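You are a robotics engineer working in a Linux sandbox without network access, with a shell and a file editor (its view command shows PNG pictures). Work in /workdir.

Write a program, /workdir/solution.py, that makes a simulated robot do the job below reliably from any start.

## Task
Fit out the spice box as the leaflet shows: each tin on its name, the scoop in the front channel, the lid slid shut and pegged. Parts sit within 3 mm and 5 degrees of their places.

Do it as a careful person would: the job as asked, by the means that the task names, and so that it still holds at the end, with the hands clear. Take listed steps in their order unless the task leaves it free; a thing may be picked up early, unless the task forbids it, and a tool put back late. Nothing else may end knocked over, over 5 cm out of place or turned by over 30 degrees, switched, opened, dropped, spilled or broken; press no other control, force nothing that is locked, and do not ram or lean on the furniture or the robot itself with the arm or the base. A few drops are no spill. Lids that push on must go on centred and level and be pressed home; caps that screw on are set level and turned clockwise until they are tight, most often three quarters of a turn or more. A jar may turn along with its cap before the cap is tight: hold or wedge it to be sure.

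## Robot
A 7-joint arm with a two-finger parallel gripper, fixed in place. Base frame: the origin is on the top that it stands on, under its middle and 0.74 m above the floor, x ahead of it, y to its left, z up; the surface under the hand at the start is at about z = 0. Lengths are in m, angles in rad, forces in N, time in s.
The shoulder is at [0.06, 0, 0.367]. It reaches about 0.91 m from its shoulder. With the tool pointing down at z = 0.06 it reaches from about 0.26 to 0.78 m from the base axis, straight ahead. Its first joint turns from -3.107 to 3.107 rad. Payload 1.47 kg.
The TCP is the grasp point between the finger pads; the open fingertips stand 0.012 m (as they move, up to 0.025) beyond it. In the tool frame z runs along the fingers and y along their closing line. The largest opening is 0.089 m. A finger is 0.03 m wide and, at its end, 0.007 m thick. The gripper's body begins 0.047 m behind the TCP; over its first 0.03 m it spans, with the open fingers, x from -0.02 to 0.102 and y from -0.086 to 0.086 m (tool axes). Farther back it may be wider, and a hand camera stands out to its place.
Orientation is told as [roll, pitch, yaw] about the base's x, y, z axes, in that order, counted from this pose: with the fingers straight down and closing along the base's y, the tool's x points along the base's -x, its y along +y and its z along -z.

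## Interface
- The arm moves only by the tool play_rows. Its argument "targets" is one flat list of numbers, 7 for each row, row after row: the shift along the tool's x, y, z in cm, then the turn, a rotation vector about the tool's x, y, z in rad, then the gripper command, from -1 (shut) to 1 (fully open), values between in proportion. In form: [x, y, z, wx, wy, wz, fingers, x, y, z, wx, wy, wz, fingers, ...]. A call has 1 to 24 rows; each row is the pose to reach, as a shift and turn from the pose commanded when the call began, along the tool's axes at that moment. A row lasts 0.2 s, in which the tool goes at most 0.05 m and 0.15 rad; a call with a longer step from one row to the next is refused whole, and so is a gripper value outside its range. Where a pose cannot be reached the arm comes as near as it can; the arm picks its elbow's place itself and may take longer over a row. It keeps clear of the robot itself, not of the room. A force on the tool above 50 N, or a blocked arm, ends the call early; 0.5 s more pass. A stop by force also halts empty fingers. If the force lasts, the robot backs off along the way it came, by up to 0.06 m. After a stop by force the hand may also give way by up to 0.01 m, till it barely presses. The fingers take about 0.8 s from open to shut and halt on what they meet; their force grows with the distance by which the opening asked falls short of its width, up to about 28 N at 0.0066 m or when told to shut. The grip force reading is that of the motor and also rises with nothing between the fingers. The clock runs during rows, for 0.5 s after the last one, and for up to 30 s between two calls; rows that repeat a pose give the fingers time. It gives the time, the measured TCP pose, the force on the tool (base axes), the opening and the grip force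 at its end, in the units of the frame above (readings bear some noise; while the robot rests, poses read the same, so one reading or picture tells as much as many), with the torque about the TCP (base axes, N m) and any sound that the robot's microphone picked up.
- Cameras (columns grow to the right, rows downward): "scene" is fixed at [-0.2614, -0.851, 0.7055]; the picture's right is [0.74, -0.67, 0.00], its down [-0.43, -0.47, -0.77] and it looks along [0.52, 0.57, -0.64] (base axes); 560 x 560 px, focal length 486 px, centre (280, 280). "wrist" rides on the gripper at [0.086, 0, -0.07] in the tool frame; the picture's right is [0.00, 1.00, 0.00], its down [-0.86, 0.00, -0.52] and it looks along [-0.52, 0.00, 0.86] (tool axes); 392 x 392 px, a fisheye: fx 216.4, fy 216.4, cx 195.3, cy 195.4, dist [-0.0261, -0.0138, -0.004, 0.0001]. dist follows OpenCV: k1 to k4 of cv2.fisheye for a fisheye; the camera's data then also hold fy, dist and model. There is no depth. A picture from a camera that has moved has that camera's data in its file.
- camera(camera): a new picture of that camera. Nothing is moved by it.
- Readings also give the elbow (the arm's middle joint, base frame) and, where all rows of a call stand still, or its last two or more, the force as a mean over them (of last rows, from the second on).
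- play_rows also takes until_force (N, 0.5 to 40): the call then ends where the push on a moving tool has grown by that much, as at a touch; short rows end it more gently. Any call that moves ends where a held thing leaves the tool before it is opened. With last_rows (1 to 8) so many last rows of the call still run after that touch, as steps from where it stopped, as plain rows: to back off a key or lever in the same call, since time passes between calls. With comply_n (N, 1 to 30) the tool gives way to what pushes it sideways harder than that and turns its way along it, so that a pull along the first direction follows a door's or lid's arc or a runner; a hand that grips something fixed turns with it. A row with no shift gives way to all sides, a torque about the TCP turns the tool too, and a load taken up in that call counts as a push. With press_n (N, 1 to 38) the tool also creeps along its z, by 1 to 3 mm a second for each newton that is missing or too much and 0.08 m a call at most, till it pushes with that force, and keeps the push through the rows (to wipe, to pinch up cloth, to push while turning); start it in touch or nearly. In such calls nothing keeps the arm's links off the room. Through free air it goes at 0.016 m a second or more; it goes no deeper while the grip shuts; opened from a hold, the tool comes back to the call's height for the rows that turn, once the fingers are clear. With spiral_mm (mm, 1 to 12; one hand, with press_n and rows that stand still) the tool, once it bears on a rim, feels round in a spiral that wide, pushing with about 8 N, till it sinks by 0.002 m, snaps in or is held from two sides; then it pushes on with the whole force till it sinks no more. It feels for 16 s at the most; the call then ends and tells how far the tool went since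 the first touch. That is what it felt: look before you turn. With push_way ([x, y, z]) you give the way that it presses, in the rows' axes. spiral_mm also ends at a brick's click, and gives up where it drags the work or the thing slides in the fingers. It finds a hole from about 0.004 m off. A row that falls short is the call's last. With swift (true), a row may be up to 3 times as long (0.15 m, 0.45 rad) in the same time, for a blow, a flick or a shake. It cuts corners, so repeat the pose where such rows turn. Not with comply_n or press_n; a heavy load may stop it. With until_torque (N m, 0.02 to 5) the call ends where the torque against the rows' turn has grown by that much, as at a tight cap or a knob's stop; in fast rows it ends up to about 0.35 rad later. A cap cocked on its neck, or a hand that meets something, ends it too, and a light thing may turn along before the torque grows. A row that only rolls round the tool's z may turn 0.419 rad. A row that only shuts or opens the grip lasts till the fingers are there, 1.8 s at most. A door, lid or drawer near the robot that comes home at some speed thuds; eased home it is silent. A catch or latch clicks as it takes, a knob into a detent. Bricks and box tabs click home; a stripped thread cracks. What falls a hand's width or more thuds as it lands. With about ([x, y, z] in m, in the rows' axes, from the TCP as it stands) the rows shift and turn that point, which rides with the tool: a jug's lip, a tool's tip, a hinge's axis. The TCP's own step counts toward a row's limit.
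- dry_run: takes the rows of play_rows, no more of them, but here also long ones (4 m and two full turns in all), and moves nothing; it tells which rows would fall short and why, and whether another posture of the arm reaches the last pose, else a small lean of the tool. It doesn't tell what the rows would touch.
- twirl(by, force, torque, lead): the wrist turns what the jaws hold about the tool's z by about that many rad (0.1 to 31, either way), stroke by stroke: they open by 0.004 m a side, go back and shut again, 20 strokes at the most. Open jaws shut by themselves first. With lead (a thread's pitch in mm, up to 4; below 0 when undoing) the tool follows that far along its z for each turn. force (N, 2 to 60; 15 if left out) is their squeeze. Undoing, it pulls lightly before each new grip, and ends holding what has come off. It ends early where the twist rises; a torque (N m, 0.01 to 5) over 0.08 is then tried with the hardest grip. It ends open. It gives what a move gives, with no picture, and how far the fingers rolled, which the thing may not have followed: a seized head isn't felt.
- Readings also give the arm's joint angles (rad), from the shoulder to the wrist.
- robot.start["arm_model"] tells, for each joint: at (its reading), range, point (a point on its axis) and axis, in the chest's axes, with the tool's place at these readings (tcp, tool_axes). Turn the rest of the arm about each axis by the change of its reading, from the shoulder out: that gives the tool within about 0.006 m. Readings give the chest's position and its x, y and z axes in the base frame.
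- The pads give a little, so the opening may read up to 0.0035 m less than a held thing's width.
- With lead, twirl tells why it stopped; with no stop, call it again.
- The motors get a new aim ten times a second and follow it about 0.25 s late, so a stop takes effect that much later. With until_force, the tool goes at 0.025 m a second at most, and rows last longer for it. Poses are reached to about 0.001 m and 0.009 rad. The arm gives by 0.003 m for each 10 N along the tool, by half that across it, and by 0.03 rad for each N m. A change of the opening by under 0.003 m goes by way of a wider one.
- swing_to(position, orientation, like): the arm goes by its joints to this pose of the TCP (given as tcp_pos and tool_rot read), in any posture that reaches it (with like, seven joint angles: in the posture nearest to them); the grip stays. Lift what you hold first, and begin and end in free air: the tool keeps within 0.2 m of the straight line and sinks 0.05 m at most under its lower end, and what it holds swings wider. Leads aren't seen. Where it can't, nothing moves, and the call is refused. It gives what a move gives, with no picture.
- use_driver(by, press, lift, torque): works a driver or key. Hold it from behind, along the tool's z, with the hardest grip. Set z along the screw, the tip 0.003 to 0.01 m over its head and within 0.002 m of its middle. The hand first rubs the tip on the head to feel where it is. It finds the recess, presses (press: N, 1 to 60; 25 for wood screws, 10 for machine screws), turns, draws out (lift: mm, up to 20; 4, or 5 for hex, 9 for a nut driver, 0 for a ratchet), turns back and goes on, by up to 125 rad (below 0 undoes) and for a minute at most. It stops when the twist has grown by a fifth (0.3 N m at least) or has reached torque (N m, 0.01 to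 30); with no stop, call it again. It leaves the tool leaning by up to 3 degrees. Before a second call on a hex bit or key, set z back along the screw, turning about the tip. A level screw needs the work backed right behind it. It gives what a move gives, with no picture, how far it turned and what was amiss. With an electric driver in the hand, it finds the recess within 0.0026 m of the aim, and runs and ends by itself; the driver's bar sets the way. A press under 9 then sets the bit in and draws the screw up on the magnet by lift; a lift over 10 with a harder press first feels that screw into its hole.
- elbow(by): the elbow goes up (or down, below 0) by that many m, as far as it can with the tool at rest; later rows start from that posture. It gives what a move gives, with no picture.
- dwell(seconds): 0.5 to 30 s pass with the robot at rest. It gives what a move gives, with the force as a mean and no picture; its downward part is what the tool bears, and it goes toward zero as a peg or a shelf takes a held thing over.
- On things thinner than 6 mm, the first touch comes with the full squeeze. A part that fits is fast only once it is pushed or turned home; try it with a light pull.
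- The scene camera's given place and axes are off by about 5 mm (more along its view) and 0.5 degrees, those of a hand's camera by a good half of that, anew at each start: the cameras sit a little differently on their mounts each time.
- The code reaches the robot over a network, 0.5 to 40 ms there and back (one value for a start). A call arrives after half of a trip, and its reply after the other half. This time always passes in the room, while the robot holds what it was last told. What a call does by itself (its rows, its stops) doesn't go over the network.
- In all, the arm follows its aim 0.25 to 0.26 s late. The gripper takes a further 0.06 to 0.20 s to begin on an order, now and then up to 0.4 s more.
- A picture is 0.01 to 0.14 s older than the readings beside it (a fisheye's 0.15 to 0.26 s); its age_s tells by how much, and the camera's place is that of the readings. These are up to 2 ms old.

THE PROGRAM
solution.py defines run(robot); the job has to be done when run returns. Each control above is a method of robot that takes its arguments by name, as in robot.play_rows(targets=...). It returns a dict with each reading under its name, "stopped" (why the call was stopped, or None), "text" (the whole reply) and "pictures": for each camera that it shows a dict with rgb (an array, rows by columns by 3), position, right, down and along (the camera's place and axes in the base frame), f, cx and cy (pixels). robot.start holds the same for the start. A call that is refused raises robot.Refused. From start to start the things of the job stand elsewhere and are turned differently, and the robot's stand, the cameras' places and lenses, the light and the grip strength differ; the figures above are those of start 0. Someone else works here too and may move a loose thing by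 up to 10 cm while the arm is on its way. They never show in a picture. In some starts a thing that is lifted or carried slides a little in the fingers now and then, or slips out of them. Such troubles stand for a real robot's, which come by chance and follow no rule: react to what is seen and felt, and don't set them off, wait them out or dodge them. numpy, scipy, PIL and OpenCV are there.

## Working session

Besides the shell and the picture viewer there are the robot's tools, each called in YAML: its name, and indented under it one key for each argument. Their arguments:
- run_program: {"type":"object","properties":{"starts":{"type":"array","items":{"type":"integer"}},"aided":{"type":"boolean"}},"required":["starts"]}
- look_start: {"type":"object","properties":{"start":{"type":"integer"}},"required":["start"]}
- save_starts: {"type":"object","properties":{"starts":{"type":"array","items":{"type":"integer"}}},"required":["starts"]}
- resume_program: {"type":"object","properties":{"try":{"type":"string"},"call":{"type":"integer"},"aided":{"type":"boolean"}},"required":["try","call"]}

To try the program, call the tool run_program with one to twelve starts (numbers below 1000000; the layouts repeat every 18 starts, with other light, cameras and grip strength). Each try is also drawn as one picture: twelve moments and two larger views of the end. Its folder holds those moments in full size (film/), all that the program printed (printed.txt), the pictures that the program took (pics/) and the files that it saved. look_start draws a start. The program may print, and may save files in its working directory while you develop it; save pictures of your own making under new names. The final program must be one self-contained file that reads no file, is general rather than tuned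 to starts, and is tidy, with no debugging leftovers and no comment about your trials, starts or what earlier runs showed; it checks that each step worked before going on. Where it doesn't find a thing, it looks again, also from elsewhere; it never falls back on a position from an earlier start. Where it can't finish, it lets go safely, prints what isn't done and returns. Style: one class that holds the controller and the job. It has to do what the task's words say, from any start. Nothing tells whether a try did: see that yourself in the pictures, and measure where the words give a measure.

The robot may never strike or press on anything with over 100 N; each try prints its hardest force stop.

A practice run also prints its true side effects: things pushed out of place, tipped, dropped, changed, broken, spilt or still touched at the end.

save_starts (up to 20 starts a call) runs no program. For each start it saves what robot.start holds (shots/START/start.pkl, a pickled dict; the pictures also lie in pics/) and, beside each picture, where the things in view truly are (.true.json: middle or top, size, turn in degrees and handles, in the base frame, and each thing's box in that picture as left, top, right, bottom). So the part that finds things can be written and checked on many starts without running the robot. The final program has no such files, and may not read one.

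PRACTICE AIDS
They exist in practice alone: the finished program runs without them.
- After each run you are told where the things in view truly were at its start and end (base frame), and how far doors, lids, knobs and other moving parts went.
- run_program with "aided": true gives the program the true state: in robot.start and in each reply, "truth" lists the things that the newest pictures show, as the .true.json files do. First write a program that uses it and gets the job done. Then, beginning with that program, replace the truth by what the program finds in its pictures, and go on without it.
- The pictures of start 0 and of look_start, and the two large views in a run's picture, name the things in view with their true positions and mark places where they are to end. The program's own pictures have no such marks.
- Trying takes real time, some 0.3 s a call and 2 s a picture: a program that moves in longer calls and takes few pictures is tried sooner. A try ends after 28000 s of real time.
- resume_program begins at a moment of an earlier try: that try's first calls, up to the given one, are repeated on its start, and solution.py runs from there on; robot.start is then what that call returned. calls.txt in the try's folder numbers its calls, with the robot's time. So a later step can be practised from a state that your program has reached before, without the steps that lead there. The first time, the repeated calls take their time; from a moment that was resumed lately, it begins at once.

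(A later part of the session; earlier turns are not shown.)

run_program:
  starts: [100,101,102,103,104,105,106,107,108,109]

```text
start 100: the program ran to its end; ended at 1003 s after 720 calls; force stops 0; side effects: none; picture: runs/059_start100/film.png
truly, at the start (base frame, m): spice box middle [0.307, -0.151, 0.035], turned -93.0 degrees; long divider middle [0.399, -0.431, 0.032], turned -93.0 degrees; short divider middle [0.462, -0.364, 0.032], turned -93.0 degrees; short divider middle [0.455, -0.503, 0.032], turned -93.0 degrees; turmeric tin middle [0.317, 0.102, 0.033], turned -74.0 degrees; chilli tin middle [0.401, 0.019, 0.033], turned -92.0 degrees; cumin tin middle [0.317, 0.184, 0.033], turned -83.0 degrees; kokum tin middle [0.402, 0.101, 0.033], turned -101.0 degrees; salt tin middle [0.316, 0.02, 0.033], turned -65.0 degrees; coriander tin middle [0.402, 0.183, 0.033], turned -110.0 degrees; spice scoop middle [0.232, 0.102, 0.022], turned -90.0 degrees; sliding lid middle [0.263, -0.4, 0.024], turned -93.0 degrees; lid peg middle [0.247, -0.612, 0.018], turned 150.0 degrees; spice box leaflet middle [0.612, -0.026, 0.133], turned -87.0 degrees; divider board middle [0.334, -0.427, 0.016], turned -93.0 degrees
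truly, at the end (base frame, m): spice box middle [0.307, -0.15, 0.035], turned -93.0 degrees; sliding lid middle [0.307, -0.152, 0.072], turned -93.0 degrees; lid peg middle [0.303, -0.236, 0.061], turned -69.0 degrees; divider board middle [0.335, -0.427, 0.016], turned -93.0 degrees; spice box leaflet middle [0.612, -0.026, 0.133], turned -87.0 degrees; tin board middle [0.327, 0.102, 0.008], turned -90.0 degrees
Mishap: the fingers did not close on the turmeric.
The spice box is fitted out, shut and pegged.

start 101: the program ran to its end; ended at 955 s after 680 calls; force stops 0; side effects: none; picture: runs/059_start101/film.png
truly, at the start (base frame, m): spice box middle [0.309, 0.222, 0.035], turned -92.0 degrees; long divider middle [0.412, -0.04, 0.032], turned -89.0 degrees; short divider middle [0.47, 0.032, 0.032], turned -89.0 degrees; short divider middle [0.473, -0.108, 0.032], turned -89.0 degrees; turmeric tin middle [0.295, 0.535, 0.033], turned -80.0 degrees; chilli tin middle [0.371, 0.444, 0.033], turned -98.0 degrees; cumin tin middle [0.304, 0.616, 0.033], turned -89.0 degrees; kokum tin middle [0.38, 0.526, 0.033], turned -107.0 degrees; salt tin middle [0.287, 0.453, 0.033], turned -71.0 degrees; coriander tin middle [0.388, 0.607, 0.033], turned -116.0 degrees; spice scoop middle [0.211, 0.543, 0.022], turned -96.0 degrees; sliding lid middle [0.274, -0.019, 0.024], turned -89.0 degrees; lid peg middle [0.258, -0.214, 0.018], turned 174.0 degrees; divider board middle [0.347, -0.041, 0.016], turned -89.0 degrees
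truly, at the end (base frame, m): spice box middle [0.309, 0.222, 0.035], turned -92.0 degrees; sliding lid middle [0.309, 0.22, 0.072], turned -92.0 degrees; lid peg middle [0.305, 0.135, 0.061], turned 2.0 degrees; divider board middle [0.346, -0.041, 0.016], turned -89.0 degrees; spice box leaflet middle [0.563, 0.406, 0.133], turned -91.0 degrees
Mishap: the turmeric slipped out of the fingers.
Mishap: the fingers did not close on the chilli.
The spice box is fitted out, shut and pegged.

start 102: the program ran to its end; ended at 825 s after 568 calls; force stops 0; side effects: none; picture: runs/059_start102/film.png
truly, at the start (base frame, m): spice box middle [0.284, 0.235, 0.035], turned -63.0 degrees; long divider middle [0.406, -0.047, 0.032], turned -90.0 degrees; short divider middle [0.466, 0.023, 0.032], turned -90.0 degrees; short divider middle [0.466, -0.117, 0.032], turned -90.0 degrees; turmeric tin middle [0.348, 0.536, 0.033], turned -140.0 degrees; chilli tin middle [0.421, 0.457, 0.033], turned -91.0 degrees; cumin tin middle [0.333, 0.619, 0.033], turned -82.0 degrees; kokum tin middle [0.433, 0.54, 0.033], turned -154.0 degrees; salt tin middle [0.336, 0.455, 0.033], turned -64.0 degrees; coriander tin middle [0.418, 0.621, 0.033], turned -109.0 degrees; spice scoop middle [0.238, 0.542, 0.021], turned -123.0 degrees; sliding lid middle [0.269, -0.023, 0.024], turned -90.0 degrees; lid peg middle [0.261, -0.233, 0.018], turned -142.0 degrees; tin board middle [0.345, 0.537, 0.008], turned -89.0 degrees
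truly, at the end (base frame, m): spice box middle [0.284, 0.235, 0.035], turned -63.0 degrees; sliding lid middle [0.284, 0.233, 0.072], turned -63.0 degrees; lid peg middle [0.323, 0.157, 0.061], turned 34.0 degrees; divider board middle [0.341, -0.047, 0.016], turned -90.0 degrees; spice box leaflet middle [0.597, 0.418, 0.133], turned -89.0 degrees; tin board middle [0.345, 0.537, 0.008], turned -89.0 degrees
The spice box is fitted out, shut and pegged.

start 103: the program ran to its end; ended at 1295 s after 1032 calls; force stops 0; side effects: none; picture: runs/059_start103/film.png
truly, at the start (base frame, m): spice box middle [0.328, 0.28, 0.035], turned -86.0 degrees; long divider middle [0.408, 0.005, 0.032], turned -93.0 degrees; short divider middle [0.471, 0.072, 0.032], turned -93.0 degrees; short divider middle [0.464, -0.068, 0.032], turned -93.0 degrees; turmeric tin middle [0.304, 0.541, 0.033], turned -78.0 degrees; chilli tin middle [0.384, 0.435, 0.033], turned -29.0 degrees; cumin tin middle [0.31, 0.639, 0.033], turned 100.0 degrees; kokum tin middle [0.389, 0.534, 0.033], turned -105.0 degrees; salt tin middle [0.298, 0.459, 0.033], turned -69.0 degrees; coriander tin middle [0.395, 0.616, 0.033], turned -114.0 degrees; spice scoop middle [0.219, 0.547, 0.022], turned -94.0 degrees; sliding lid middle [0.272, 0.036, 0.024], turned -93.0 degrees; lid peg middle [0.258, -0.098, 0.029], turned -93.0 degrees; spice box leaflet middle [0.594, 0.441, 0.133], turned -87.0 degrees; tin board middle [0.314, 0.54, 0.008], turned -94.0 degrees; divider board middle [0.343, 0.008, 0.016], turned -93.0 degrees
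truly, at the end (base frame, m): spice box middle [0.323, 0.343, 0.035], turned -98.0 degrees; sliding lid middle [0.322, 0.341, 0.072], turned -98.0 degrees; lid peg middle [0.311, 0.256, 0.061], turned -32.0 degrees; divider board middle [0.343, 0.008, 0.016], turned -93.0 degrees; spice box leaflet middle [0.594, 0.441, 0.133], turned -87.0 degrees; tin board middle [0.319, 0.575, 0.008], turned -94.0 degrees
Mishap: the coriander slipped out of the fingers.
Mishap: the arm did not get to [0.272 0.036 0.087]: it fell short.
Mishap: found no place to lay the lid down.
Mishap: found no place to lay the lid down.
Mishap: the arm did not get to [ 0.292 -0.063  0.19 ]: it fell short.
Mishap: found no place to lay the lid down.
Mishap: found no place to lay the lid down.
Mishap: the arm did not get to [ 0.292 -0.063  0.19 ]: it fell short.
Mishap: found no place to lay the lid down.
Mishap: found no place to lay the lid down.
Mishap: the arm did not get to [ 0.292 -0.063  0.19 ]: it fell short.
Mishap: something is in the way wherever the lid is to be laid down.
Mishap: something is in the way wherever the lid is to be laid down.
Mishap: the lid slipped out of the fingers.
The spice box is fitted out, shut and pegged.

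start 104: the program ran to its end; ended at 953 s after 662 calls; force stops 0; side effects: none; picture: runs/059_start104/film.png
truly, at the start (base frame, m): spice box middle [0.274, 0.238, 0.035], turned -77.0 degrees; long divider middle [0.379, -0.054, 0.032], turned -91.0 degrees; short divider middle [0.44, 0.016, 0.032], turned -91.0 degrees; short divider middle [0.438, -0.124, 0.032], turned -91.0 degrees; turmeric tin middle [0.285, 0.528, 0.033], turned -87.0 degrees; chilli tin middle [0.35, 0.43, 0.033], turned -105.0 degrees; cumin tin middle [0.303, 0.608, 0.033], turned -96.0 degrees; kokum tin middle [0.384, 0.497, 0.033], turned 148.0 degrees; salt tin middle [0.267, 0.448, 0.033], turned -78.0 degrees; coriander tin middle [0.386, 0.59, 0.033], turned -123.0 degrees; spice scoop middle [0.202, 0.547, 0.022], turned -103.0 degrees; sliding lid middle [0.261, -0.002, 0.024], turned 72.0 degrees; lid peg middle [0.212, -0.232, 0.018], turned -100.0 degrees; tin board middle [0.295, 0.526, 0.008], turned -103.0 degrees
truly, at the end (base frame, m): spice box middle [0.274, 0.238, 0.035], turned -77.0 degrees; sliding lid middle [0.275, 0.235, 0.072], turned -77.0 degrees; lid peg middle [0.294, 0.152, 0.061], turned 103.0 degrees; divider board middle [0.314, -0.053, 0.016], turned -91.0 degrees; spice box leaflet middle [0.559, 0.362, 0.133], turned -91.0 degrees; tin board middle [0.295, 0.526, 0.008], turned -103.0 degrees
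Mishap: the long divider is no longer where it was seen.
Mishap: the fingers did not close on the cumin.
The spice box is fitted out, shut and pegged.

start 105: the program ran to its end; ended at 883 s after 621 calls; force stops 0; side effects: none; picture: runs/059_start105/film.png
truly, at the start (base frame, m): spice box middle [0.293, 0.242, 0.035], turned -103.0 degrees; long divider middle [0.359, -0.041, 0.032], turned -92.0 degrees; short divider middle [0.421, 0.028, 0.032], turned -92.0 degrees; short divider middle [0.417, -0.112, 0.032], turned -92.0 degrees; turmeric tin middle [0.278, 0.53, 0.033], turned -61.0 degrees; chilli tin middle [0.379, 0.469, 0.033], turned -79.0 degrees; cumin tin middle [0.26, 0.61, 0.033], turned -70.0 degrees; kokum tin middle [0.361, 0.549, 0.033], turned -88.0 degrees; salt tin middle [0.296, 0.45, 0.033], turned -52.0 degrees; coriander tin middle [0.343, 0.629, 0.033], turned -97.0 degrees; spice scoop middle [0.195, 0.512, 0.022], turned -77.0 degrees; sliding lid middle [0.223, -0.013, 0.024], turned -92.0 degrees; lid peg middle [0.199, -0.2, 0.018], turned 178.0 degrees; spice box leaflet middle [0.575, 0.338, 0.133], turned -91.0 degrees; divider board middle [0.294, -0.039, 0.016], turned -92.0 degrees
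truly, at the end (base frame, m): spice box middle [0.294, 0.241, 0.035], turned -103.0 degrees; sliding lid middle [0.294, 0.239, 0.072], turned -103.0 degrees; lid peg middle [0.275, 0.156, 0.061], turned 15.0 degrees; divider board middle [0.295, -0.039, 0.016], turned -92.0 degrees; spice box leaflet middle [0.575, 0.338, 0.133], turned -91.0 degrees; tin board middle [0.288, 0.532, 0.008], turned -77.0 degrees
The spice box is fitted out, shut and pegged.

start 106: the program ran to its end; ended at 1093 s after 773 calls; force stops 0; side effects: none; picture: runs/059_start106/film.png
truly, at the start (base frame, m): spice box middle [0.314, 0.098, 0.035], turned -25.0 degrees; long divider middle [0.608, -0.022, 0.032], turned -44.0 degrees; short divider middle [0.6, 0.07, 0.032], turned -44.0 degrees; short divider middle [0.7, -0.028, 0.032], turned -44.0 degrees; turmeric tin middle [0.156, 0.334, 0.033], turned -21.0 degrees; chilli tin middle [0.272, 0.353, 0.033], turned -39.0 degrees; cumin tin middle [0.086, 0.375, 0.033], turned 155.0 degrees; kokum tin middle [0.207, 0.402, 0.033], turned -48.0 degrees; salt tin middle [0.221, 0.285, 0.033], turned -12.0 degrees; coriander tin middle [0.141, 0.451, 0.033], turned -57.0 degrees; spice scoop middle [0.105, 0.266, 0.022], turned -37.0 degrees; sliding lid middle [0.495, -0.103, 0.024], turned -44.0 degrees; lid peg middle [0.624, -0.235, 0.007], turned 148.0 degrees; divider board middle [0.562, -0.068, 0.016], turned -44.0 degrees
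truly, at the end (base frame, m): spice box middle [0.312, 0.099, 0.035], turned -25.0 degrees; sliding lid middle [0.314, 0.098, 0.072], turned -25.0 degrees; lid peg middle [0.392, 0.062, 0.061], turned 93.0 degrees; divider board middle [0.562, -0.068, 0.016], turned -44.0 degrees; spice box leaflet middle [0.454, 0.419, 0.133], turned -44.0 degrees; tin board middle [0.162, 0.342, 0.008], turned -37.0 degrees
Mishap: the fingers met something on their way to the chilli.
The spice box is fitted out, shut and pegged.

start 107: the program ran to its end; ended at 1053 s after 787 calls; force stops 0; side effects: none; picture: runs/059_start107/film.png
truly, at the start (base frame, m): spice box middle [0.289, 0.208, 0.035], turned -112.0 degrees; long divider middle [0.366, -0.066, 0.032], turned -89.0 degrees; short divider middle [0.425, 0.005, 0.032], turned -89.0 degrees; short divider middle [0.427, -0.135, 0.032], turned -89.0 degrees; turmeric tin middle [0.277, 0.51, 0.033], turned -83.0 degrees; chilli tin middle [0.348, 0.415, 0.033], turned -101.0 degrees; cumin tin middle [0.29, 0.591, 0.033], turned -92.0 degrees; kokum tin middle [0.361, 0.496, 0.033], turned -110.0 degrees; salt tin middle [0.264, 0.429, 0.033], turned -74.0 degrees; coriander tin middle [0.374, 0.577, 0.033], turned -119.0 degrees; spice scoop middle [0.193, 0.523, 0.022], turned -99.0 degrees; sliding lid middle [0.229, -0.044, 0.024], turned -89.0 degrees; lid peg middle [0.199, -0.245, 0.018], turned -175.0 degrees; divider board middle [0.301, -0.067, 0.016], turned -89.0 degrees; spice box leaflet middle [0.548, 0.364, 0.133], turned -88.0 degrees
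truly, at the end (base frame, m): spice box middle [0.299, 0.207, 0.035], turned -99.0 degrees; sliding lid middle [0.299, 0.204, 0.072], turned -100.0 degrees; lid peg middle [0.284, 0.121, 0.061], turned 6.0 degrees; divider board middle [0.301, -0.067, 0.016], turned -89.0 degrees; spice box leaflet middle [0.548, 0.364, 0.133], turned -88.0 degrees; tin board middle [0.287, 0.508, 0.008], turned -99.0 degrees
Mishap: the arm did not get to [ 0.23  -0.046  0.106]: it fell short.
The spice box is fitted out, shut and pegged.

start 108: the program ran to its end; ended at 1362 s after 999 calls; force stops 0; side effects: none; picture: runs/059_start108/film.png
truly, at the start (base frame, m): spice box middle [0.28, -0.307, 0.035], turned -90.0 degrees; long divider middle [0.301, -0.572, 0.032], turned -90.0 degrees; short divider middle [0.361, -0.502, 0.032], turned -90.0 degrees; short divider middle [0.36, -0.642, 0.032], turned -90.0 degrees; turmeric tin middle [0.25, -0.016, 0.033], turned -70.0 degrees; chilli tin middle [0.341, -0.092, 0.033], turned -88.0 degrees; cumin tin middle [0.244, 0.066, 0.033], turned -79.0 degrees; kokum tin middle [0.335, -0.01, 0.033], turned -97.0 degrees; salt tin middle [0.248, -0.112, 0.033], turned -107.0 degrees; coriander tin middle [0.329, 0.072, 0.033], turned -106.0 degrees; spice scoop middle [0.165, -0.022, 0.022], turned -86.0 degrees; sliding lid middle [0.164, -0.547, 0.024], turned -90.0 degrees; lid peg middle [0.155, -0.681, 0.029], turned -90.0 degrees; divider board middle [0.236, -0.572, 0.016], turned -90.0 degrees
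truly, at the end (base frame, m): spice box middle [0.28, -0.307, 0.035], turned -90.0 degrees; sliding lid middle [0.281, -0.309, 0.072], turned -90.0 degrees; lid peg middle [0.281, -0.395, 0.061], turned 35.0 degrees; divider board middle [0.236, -0.572, 0.016], turned -90.0 degrees; spice box leaflet middle [0.566, -0.187, 0.133], turned -94.0 degrees; tin board middle [0.26, -0.015, 0.008], turned -86.0 degrees
Mishap: found no way to take the scoop.
Mishap: the arm did not get to [0.141 0.133 0.17 ]: it fell short.
Mishap: the fingers did not close on the scoop.
Mishap: the lid slipped out of the fingers.
The spice box is fitted out, shut and pegged.

start 109: the program ran to its end; ended at 923 s after 647 calls; force stops 0; side effects: none; picture: runs/059_start109/film.png
truly, at the start (base frame, m): spice box middle [0.296, 0.128, 0.035], turned -90.0 degrees; long divider middle [0.353, -0.13, 0.032], turned -93.0 degrees; short divider middle [0.417, -0.063, 0.032], turned -93.0 degrees; short divider middle [0.409, -0.203, 0.032], turned -93.0 degrees; turmeric tin middle [0.297, 0.386, 0.033], turned -72.0 degrees; chilli tin middle [0.385, 0.308, 0.033], turned -90.0 degrees; cumin tin middle [0.293, 0.468, 0.033], turned -81.0 degrees; kokum tin middle [0.381, 0.377, 0.033], turned -120.0 degrees; salt tin middle [0.3, 0.304, 0.033], turned -63.0 degrees; coriander tin middle [0.378, 0.471, 0.033], turned -108.0 degrees; spice scoop middle [0.212, 0.383, 0.022], turned -88.0 degrees; sliding lid middle [0.217, -0.099, 0.024], turned -93.0 degrees; lid peg middle [0.269, -0.336, 0.018], turned -102.0 degrees; spice box leaflet middle [0.582, 0.225, 0.133], turned -92.0 degrees; tin board middle [0.307, 0.387, 0.008], turned -88.0 degrees
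truly, at the end (base frame, m): spice box middle [0.296, 0.129, 0.035], turned -90.0 degrees; sliding lid middle [0.296, 0.126, 0.072], turned -90.0 degrees; lid peg middle [0.297, 0.042, 0.061], turned 67.0 degrees; divider board middle [0.288, -0.127, 0.016], turned -93.0 degrees; spice box leaflet middle [0.582, 0.225, 0.133], turned -92.0 degrees; tin board middle [0.307, 0.387, 0.008], turned -88.0 degrees
Mishap: the fingers did not close on the salt.
The spice box is fitted out, shut and pegged.
```

```bash
cd /workdir && ls runs/059_start103 runs/059_start103/film; ls runs/059_start103/pics | wc -l; ls runs/059_start103/pics | tail -3; awk '{c[$4]++} END{for(k in c) print k,c[k]}' runs/059_start103/calls.txt; tail -3 runs/059_start103/calls.txt
```

```text
runs/059_start103:
calls.txt
film
film.png
pics
printed.txt
solution.py

runs/059_start103/film:
00_0s.png
01_41s.png
02_93s.png
03_131s.png
04_212s.png
05_302s.png
06_465s.png
07_637s.png
08_786s.png
09_926s.png
10_1145s.png
11_1295s.png
192
990_wrist.png
997_wrist.json
997_wrist.png
camera 94
swing_to 3
dwell 94
elbow 2
dry_run 120
play_rows 686
997 1292.8 s play_rows
998 1294.3 s play_rows
999 1295.2 s play_rows
```

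View /workdir/runs/059_start103/film.png

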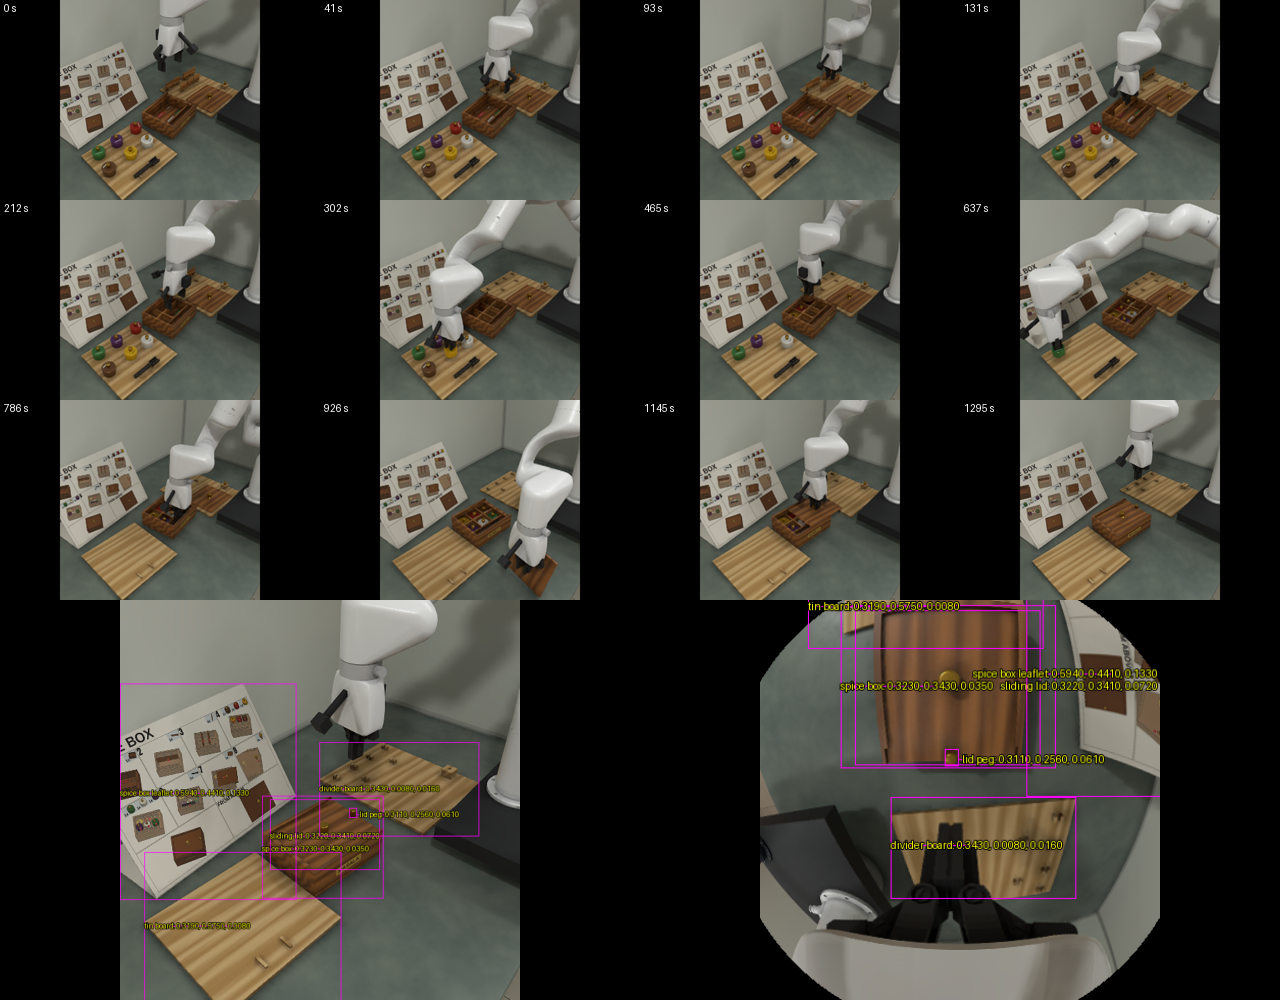

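```bash
cd /workdir; ls runs | tail -12; ls runs/059*103* 2>/dev/null | head; ls runs/059*
```

```text
057_start55
058_start59
059_start100
059_start101
059_start102
059_start103
059_start104
059_start105
059_start106
059_start107
059_start108
059_start109
calls.txt
film
film.png
pics
printed.txt
solution.py
runs/059_start100:
calls.txt
film
film.png
pics
printed.txt
solution.py

runs/059_start101:
calls.txt
film
film.png
pics
printed.txt
solution.py

runs/059_start102:
calls.txt
film
film.png
pics
printed.txt
solution.py

runs/059_start103:
calls.txt
film
film.png
pics
printed.txt
solution.py

runs/059_start104:
calls.txt
film
film.png
pics
printed.txt
solution.py

runs/059_start105:
calls.txt
film
film.png
pics
printed.txt
solution.py

runs/059_start106:
calls.txt
film
film.png
pics
printed.txt
solution.py

runs/059_start107:
calls.txt
film
film.png
pics
printed.txt
solution.py

runs/059_start108:
calls.txt
film
film.png
pics
printed.txt
solution.py

runs/059_start109:
calls.txt
film
film.png
pics
printed.txt
solution.py
```

```bash
cd /workdir; cat runs/059_start103/printed.txt; wc -l runs/059_start103/calls.txt; awk '{print}' runs/059_start103/calls.txt | sed -n '1,3p'; ls runs/059_start103/film
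```

```text
Mishap: the coriander slipped out of the fingers.
Mishap: the arm did not get to [0.272 0.036 0.087]: it fell short.
Mishap: found no place to lay the lid down.
Mishap: found no place to lay the lid down.
Mishap: the arm did not get to [ 0.292 -0.063  0.19 ]: it fell short.
Mishap: found no place to lay the lid down.
Mishap: found no place to lay the lid down.
Mishap: the arm did not get to [ 0.292 -0.063  0.19 ]: it fell short.
Mishap: found no place to lay the lid down.
Mishap: found no place to lay the lid down.
Mishap: the arm did not get to [ 0.292 -0.063  0.19 ]: it fell short.
Mishap: something is in the way wherever the lid is to be laid down.
Mishap: something is in the way wherever the lid is to be laid down.
Mishap: the lid slipped out of the fingers.
The spice box is fitted out, shut and pegged.
999 runs/059_start103/calls.txt
1 0.7 s play_rows
2 1.6 s play_rows
3 2.6 s play_rows
00_0s.png
01_41s.png
02_93s.png
03_131s.png
04_212s.png
05_302s.png
06_465s.png
07_637s.png
08_786s.png
09_926s.png
10_1145s.png
11_1295s.png
```

```bash
cd /workdir; wc -l src/*.py; grep -n "    def " src/job.py src/arm.py
```

```text
   216 src/arm.py
   377 src/find.py
   389 src/geom.py
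   732 src/job.py
    83 src/m0.py
   338 src/see.py
  2135 total
src/job.py:4:    def grasps(name, pose):
src/job.py:25:    def seats(name, place, grasp):
src/job.py:37:    def awkward(self, T):
src/job.py:43:    def open_way(self, T, wide, near, margin=0.001):
src/job.py:48:    def options(self, name, pose, place, near):
src/job.py:61:    def landing_costs(name, grasp):
src/job.py:72:    def bites(name, pose, near, pads, spares, margin):
src/job.py:88:    def regrasps(self, name, pose, near):
src/job.py:107:    def neighbours(self, name, pose, views):
src/job.py:121:    def can_take(self, pose, grasp):
src/job.py:125:    def look_again(self, name, pose, views):
src/job.py:137:    def take(self, name, pose, grasp, views=None):
src/job.py:169:    def lift(self):
src/job.py:191:    def check_hold(self, view):
src/job.py:196:        def fitted(start):
src/job.py:211:    def hand_for(self, pose):
src/job.py:215:    def held_pose(self):
src/job.py:219:    def line_up(self, pose):
src/job.py:230:    def depth_left(self, seat):
src/job.py:233:    def let_go(self, opening=None):
src/job.py:239:    def clearings(self, name, rest):
src/job.py:258:    def parking(self, name, place):
src/job.py:263:        def cost(T):
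src/job.py:285:    def set_aside(self, name, place):
src/job.py:310:    def drag_clear(self, name, pose, near):
src/job.py:317:        def crowding(yaw):
src/job.py:342:    def tip_up(self, name, pose, near):
src/job.py:363:    def fetch(self, name, place):
src/job.py:401:    def feel_down(self, seat, depth, step):
src/job.py:419:    def gauge(self, name, seat):
src/job.py:424:        def at(shift, z):
src/job.py:427:        def correct(change):
src/job.py:430:        def drop(shift, z):
src/job.py:455:    def slot_in(self, name, seat):
src/job.py:469:    def set_down(self, aim):
src/job.py:476:    def lower_in(self, name, seat):
src/job.py:486:    def in_groove(self):
src/job.py:491:    def start_lid(self, seat):
src/job.py:493:        def at(out, up):
src/job.py:518:    def lid_runs(self, view):
src/job.py:524:    def back_out(self):
src/job.py:528:    def slide_lid(self, seat):
src/job.py:546:    def push_peg(self, seat):
src/job.py:564:    def press(self, point, force, shift=(0, 0, 0)):
src/job.py:580:    def seated(self, name, seat):
src/job.py:602:    def make_good(self, name, place, seat):
src/job.py:624:    def make_room(self):
src/job.py:628:        def room(T):
src/job.py:663:    def fit_part(self, name, place):
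src/job.py:679:    def recover(self, place, again=False):
src/job.py:695:    def prepare(self):
src/job.py:702:    def persist(self, action, place=None, tries=10):
src/job.py:720:    def run(self):
src/arm.py:1:    def __init__(self, robot):
src/arm.py:29:    def hand(self):
src/arm.py:32:    def rows(self, poses):
src/arm.py:42:    def play(self, poses, **options):
src/arm.py:49:    def part_with(self):
src/arm.py:56:    def route(self, goals, height=None, step=0.04, turn=0.12):
src/arm.py:62:        def numbers(T, near):
src/arm.py:66:        def turns(leg):
src/arm.py:92:    def go(self, goal, height=None, step=0.04, rest=0, **options):
src/arm.py:103:    def move(self, goal, height=None, **options):
src/arm.py:107:    def clear_height(self, goal):
src/arm.py:118:    def unwind(self, ways, out=0.33):
src/arm.py:126:    def escape(self):
src/arm.py:137:    def straighten(self):
src/arm.py:147:    def travel(self, goal):
src/arm.py:161:    def load(self):
src/arm.py:165:    def settle(self, goal, within=0.4 * MM):
src/arm.py:175:    def touch(self, goal, force, step=0.003):
src/arm.py:181:    def fingers(self, opening):
src/arm.py:186:    def in_reach(self, poses):
src/arm.py:189:    def reachable(self, goals, opening):
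src/arm.py:196:    def strain(self, T):
src/arm.py:215:    def collides(T, opening, things, margin, load=np.zeros((0, 3))):
```

```bash
cd /workdir; cat src/arm.py
```

```text
    def __init__(self, robot):
        self.robot = robot
        self.state = robot.start
        # A picture that shows too little ends a fit with one of the last three.
        self.mishaps = (Trouble, robot.Refused, ValueError, IndexError, cv2.error)
        self.opening = OPEN
        self.mount = np.eye(4)      # correction of the wrist camera's given frame
        self.box = None
        self.room = []              # (model, pose) of the leaflet and the walls, once seen
        self.fitted = []            # (model, pose in the box's frame)
        self.boards = []            # (model, pose)
        self.clips = []             # (model, pose) of the holders that dividers were taken from
        self.overview = []
        self.emptied = []           # spots that were cleared after the overview was taken
        self.parked = []            # spots where a part was laid down or lost since
        self.blocked = []           # poses of the hand at which taking a part has failed
        self.held = None            # name of the part in the fingers
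        self.grasp = None           # how it was taken
        self.gripped = None         # its pose in the hand's frame, as taken
        self.carried = None         # the same as last measured
        self.label = None           # how the name on the tin of this step looked
        self.standing = None        # pose of a divider that was stood on end
        self.ceiling = 0.0          # height to keep above meanwhile
        self.last_seen = None       # where the part of this step left the fingers

    # --------------------------------------------------------------------- arm

    @property
    def hand(self):
        return frame(self.state['tcp_pos'], *self.state['tool_rot'][::-1])

    def rows(self, poses):
        back, out, turn = inv(self.hand), [], np.zeros(3)
        for T in poses:
            step = back @ T
            short = Rotation.from_matrix(step[:3, :3]).as_rotvec()
            long = short * (1 - 2 * np.pi / max(np.linalg.norm(short), 1e-6))
            turn = min(short, long, key=lambda w: np.linalg.norm(w - turn)) if short.any() else short
            out += [*(100 * FLIP * step[:3, 3]), *(FLIP * turn), 2 * self.opening / OPEN - 1]
        return [float(v) for v in out]

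    def play(self, poses, **options):
        """Run the poses as rows; False if the call was stopped."""
        self.state = self.robot.play_rows(targets=self.rows(poses), **options)
        if self.held and (self.state['width'] < 0.5 * self.grasp.width or 'left the tool' in (self.state['stopped'] or '')):
            raise Trouble(f'the {self.part_with()} slipped out of the fingers')
        return not self.state['stopped']

    def part_with(self):
        """Note that the held part is no longer in the fingers, and where that happened; returns its name."""
        name, self.held = self.held, None
        self.last_seen = apply(self.hand @ self.carried, SHAPES[name].middle) * (1, 1, 0)
        self.parked.append(self.last_seen)
        return name

    def route(self, goals, height=None, step=0.04, turn=0.12):
        """Poses along the way to each goal: round the robot's column, with the wrist turning the way it is free to.

        With a height, the hand rises to it before it goes across. Its lean changes straight
        from one direction to the other, since a lean that circles would wind the wrist up.
        """
        def numbers(T, near):
            ahead = frame(yaw=-bearing(T[:3, 3])) @ T
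            return np.r_[T[:3, 3], near + wrap(angles(righted(ahead))[0] - near), lean_of(ahead)[:2]]

        def turns(leg):
            about_z = Rotation.from_rotvec(np.outer(bearing(leg), (0, 0, 1))), Rotation.from_rotvec(np.outer(leg[:, 3], (0, 0, 1)))
            return about_z[0] * Rotation.from_rotvec(np.c_[leg[:, 4:], np.zeros(len(leg))]) * about_z[1]

        joints = self.state['joint angles']
        here, poses = numbers(self.hand, np.pi - joints[4] - joints[6]), []
        for T in goals:
            goal = numbers(T, np.pi)
            if abs(wrap(goal[3] - here[3])) < 0.1:
                goal = numbers(T, here[3])
            stops = [goal]
            if height and (np.hypot(*(goal - here)[:2]) > 0.02 or np.abs(goal - here)[3:].max() > 0.2):
                stops = [np.r_[q[:2], max(q[2], height), q[3:]] for q in (here, goal)] + stops
            for stop in stops:
                leg = np.linspace(here, stop, 61)
                if np.hypot(*(stop - here)[:2]) > 0.1:
                    least = np.minimum(np.linspace(radius(here), radius(stop), 61) + 0.1 * np.sin(np.linspace(0, np.pi, 61)), 0.25)
                    leg[:, :2] = AXIS + (leg[:, :2] - AXIS) * np.maximum(1, least / radius(leg))[:, None]
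                gaps = np.linalg.norm(np.diff(leg[:, :3], axis=0), axis=1) / step, (turns(leg[1:]) * turns(leg[:-1]).inv()).magnitude() / turn
                cost = np.r_[0, np.cumsum(np.maximum(*gaps))]
                for at in np.linspace(0, cost[-1], int(np.ceil(cost[-1] - 1e-6)) + 1)[1:]:
                    q = np.array([[np.interp(at, cost, column) for column in leg.T]])
                    poses.append(twist(np.r_[q[0, :3], turns(q).as_rotvec()[0]]))
                here = stop
        return poses or [goals[-1]]

    def go(self, goal, height=None, step=0.04, rest=0, **options):
        """Move to a pose; False if something stopped the hand on the way."""
        poses = self.route([goal], height, min(step, 0.028) if self.held else step, 0.09 if self.held else 0.12)
        poses += poses[-1:] * rest
        while poses:
            n = len(poses) if len(poses) <= 24 else 20
            if not self.play(poses[:n], **options) or np.linalg.norm((self.hand - poses[n - 1])[:3, 3]) > 0.015:
                return False
            poses = poses[n:]
        return True

    def move(self, goal, height=None, **options):
        if not self.go(goal, height, **options):
            raise Trouble(f"the arm did not get to {np.round(goal[:3, 3], 3)}: {self.state['stopped'] or 'it fell short'}")

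    def clear_height(self, goal):
        """The height at which the hand and its load pass over everything on the way to a goal, the leaflet too."""
        floor = max(self.ceiling, 0.115 if self.held == 'lid' else 0.085 if self.held else 0.1)
        points = np.vstack([hand_points(self.opening), self.load()])
        height = max(floor - (points @ T[2, :3]).min() for T in [self.hand] + self.route([goal]))
        leaflet = [thing for thing in self.room if thing[0] is not WALL]
        while height < 0.33 and any(self.collides(T, self.opening, leaflet, 0.02, self.load())
                                    for T in self.route([goal], height, 0.02) if T[2, 3] > height - 0.001):
            height += 0.025
        return height

    def unwind(self, ways, out=0.33):
        """Swing to a pose high up at one of some bearings, with the elbow up and the wrist unwound."""
        for way in map(float, ways):
            with suppress(self.robot.Refused):
                self.state = self.robot.swing_to(position=[float(v) for v in perch(way, out)], orientation=[0, 0, float(wrap(way + np.pi))],
                                                 like=[way, -0.5, 0, 2.4, 0, 1.2, 0])
                return

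    def escape(self):
        """Work the hand upward by whatever way is open, then swing the arm into an easy posture over the box."""
        for _ in range(8):
            out = [frame(apply(frame(yaw=bearing(self.hand[:3, 3]) + turn), np.array([0.05, 0, 0.04]))) for turn in (0, 1, -1, 2, -2)]
            steps = (shift @ self.hand for shift in [mm(z=60)] + out if self.hand[2, 3] < 0.34)
            step = next((T for T in steps if not self.collides(T, self.opening, self.room, 0.01) and self.in_reach([T])), None)
            if step is None or not self.go(step, step=0.02):
                break
        self.unwind(bearing(self.box[:3, 3]) + np.array([0, 0.3, -0.3, 0.6, -0.6]))
        self.note('unwound', np.round(self.state['joint angles'], 2))

    def straighten(self):
        """Bring a hand that leans far upright, and set the arm right if its wrist has flipped or its elbow has sunk."""
        stuck = False
        if tilt_of(self.hand) > 0.5:
            height = max(self.clear_height(righted(self.hand)), self.hand[2, 3])
            upright = frame((0, 0, height - self.hand[2, 3])) @ righted(self.hand)
            stuck = not (self.in_reach(self.route([upright], height, 0.05, 0.3)) and self.go(upright, height))
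        if stuck or abs(self.state['joint angles'][4]) > 2 or self.state['elbow'][2] < 0.33:
            self.escape()

    def travel(self, goal):
        """A longer move above everything, which ends with the elbow up and comes down by feel."""
        if self.box is not None and turn_of(inv(goal) @ self.hand) > 0.2:
            self.straighten()
        height = self.clear_height(goal)
        above = frame((0, 0, max(0, height - goal[2, 3]))) @ goal
        if np.hypot(*(goal - self.hand)[:2, 3]) > 0.02 or turn_of(inv(goal) @ self.hand) > 0.2 or self.hand[2, 3] > above[2, 3]:
            self.move(above, height)
            side = np.cross([*(goal[:2, 3] - AXIS) / radius(goal[:3, 3]), 0], self.state['elbow'] - np.r_[AXIS, 0])[2]
            if abs(side) > 0.09 and radius((goal @ mm(z=250))[:3, 3]) > 0.23 and tilt_of(goal) < 0.5:
                self.state = self.robot.elbow(by=0.3)
        if np.linalg.norm((self.hand - goal)[:3, 3]) > 0.002:
            self.move(goal, step=0.015, until_force=4)

    def load(self):
        """Points of the held part in the hand's frame."""
        return apply(self.carried, SHAPES[self.held].hull) if self.held else np.zeros((0, 3))

    def settle(self, goal, within=0.4 * MM):
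        """Creep up on a pose until the readings agree with it."""
        for _ in range(7):
            free = self.go(goal, step=0.015, rest=2, until_force=4)
            miss = (self.hand - goal)[:3, 3]
            if np.linalg.norm(miss) > (0.01 if free else 0.004):
                raise Trouble(f"the hand did not get to {np.round(goal[:3, 3], 3)}: {self.state['stopped']}")
            if not free or np.abs(miss[:2]).max() < within and abs(miss[2]) < 2 * within and turn_of(inv(goal) @ self.hand) < 0.009:
                break

    def touch(self, goal, force, step=0.003):
        """Go slowly toward a pose; True if the hand met something."""
        met = not self.go(goal, step=step, until_force=force)
        self.play([self.hand] * 2)
        return met

    def fingers(self, opening):
        self.opening = opening
        self.play([self.hand])
        self.play([self.hand] * 2)

    def in_reach(self, poses):
        return len(poses) <= 24 and 'every row is in reach' in self.robot.dry_run(targets=self.rows(poses))['text']

    def reachable(self, goals, opening):
        """Whether the arm can travel to the first of some poses and go on through the others."""
        before, self.opening = self.opening, opening
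        able = self.in_reach(self.route(goals[:1], self.clear_height(goals[0]), 0.15, 0.7) + goals[1:])
        self.opening = before
        return able

    def strain(self, T):
        """How awkward a pose is for the arm: 0 is easy, and from 10 on it is not worth asking for."""
        p, up, shoulder = T[:3, 3], T[:3, 2], np.r_[AXIS, 0.367]
        radial = np.r_[(p[:2] - AXIS) / radius(p), 0]
        reach = p + 0.247 * up - 0.076 * radial - shoulder
        span = np.linalg.norm(reach)
        steep = min(1.3, 0.22 - np.arcsin(reach[2] / span) + np.arccos(np.clip((span + 0.0347 / span) / 0.7024, -1, 1)))
        # Leaning toward the forearm's own line takes the wrist through its dead centre, where it may flip.
        inward = -up @ radial
        flips = inward > np.cos(steep) - 0.04 and abs(np.cross(radial, up)[2]) < 0.6 * inward
        out = radial if flips else np.cos(steep) * radial - (0, 0, np.sin(steep))
        out = out - up * (out @ up)
        out /= np.linalg.norm(out)
        wrist = p + 0.247 * up - 0.076 * out
        return (np.interp(np.arccos(np.clip(-out @ T[:3, 0], -1, 1)) / DEG, (90, 130, 152, 160), (0, 0.3, 2, 10))
                + np.interp(np.linalg.norm(wrist - shoulder), (0.06, 0.09, 0.15, 0.61, 0.645, 0.655), (10, 1.5, 0, 0, 1, 10))
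                + 4 * flips + 10 * within(wrist[None], self.room, 0.07)[0])

    @staticmethod
    def collides(T, opening, things, margin, load=np.zeros((0, 3))):
        return within(apply(T, np.vstack([hand_points(opening), load])), things, margin).any()
```

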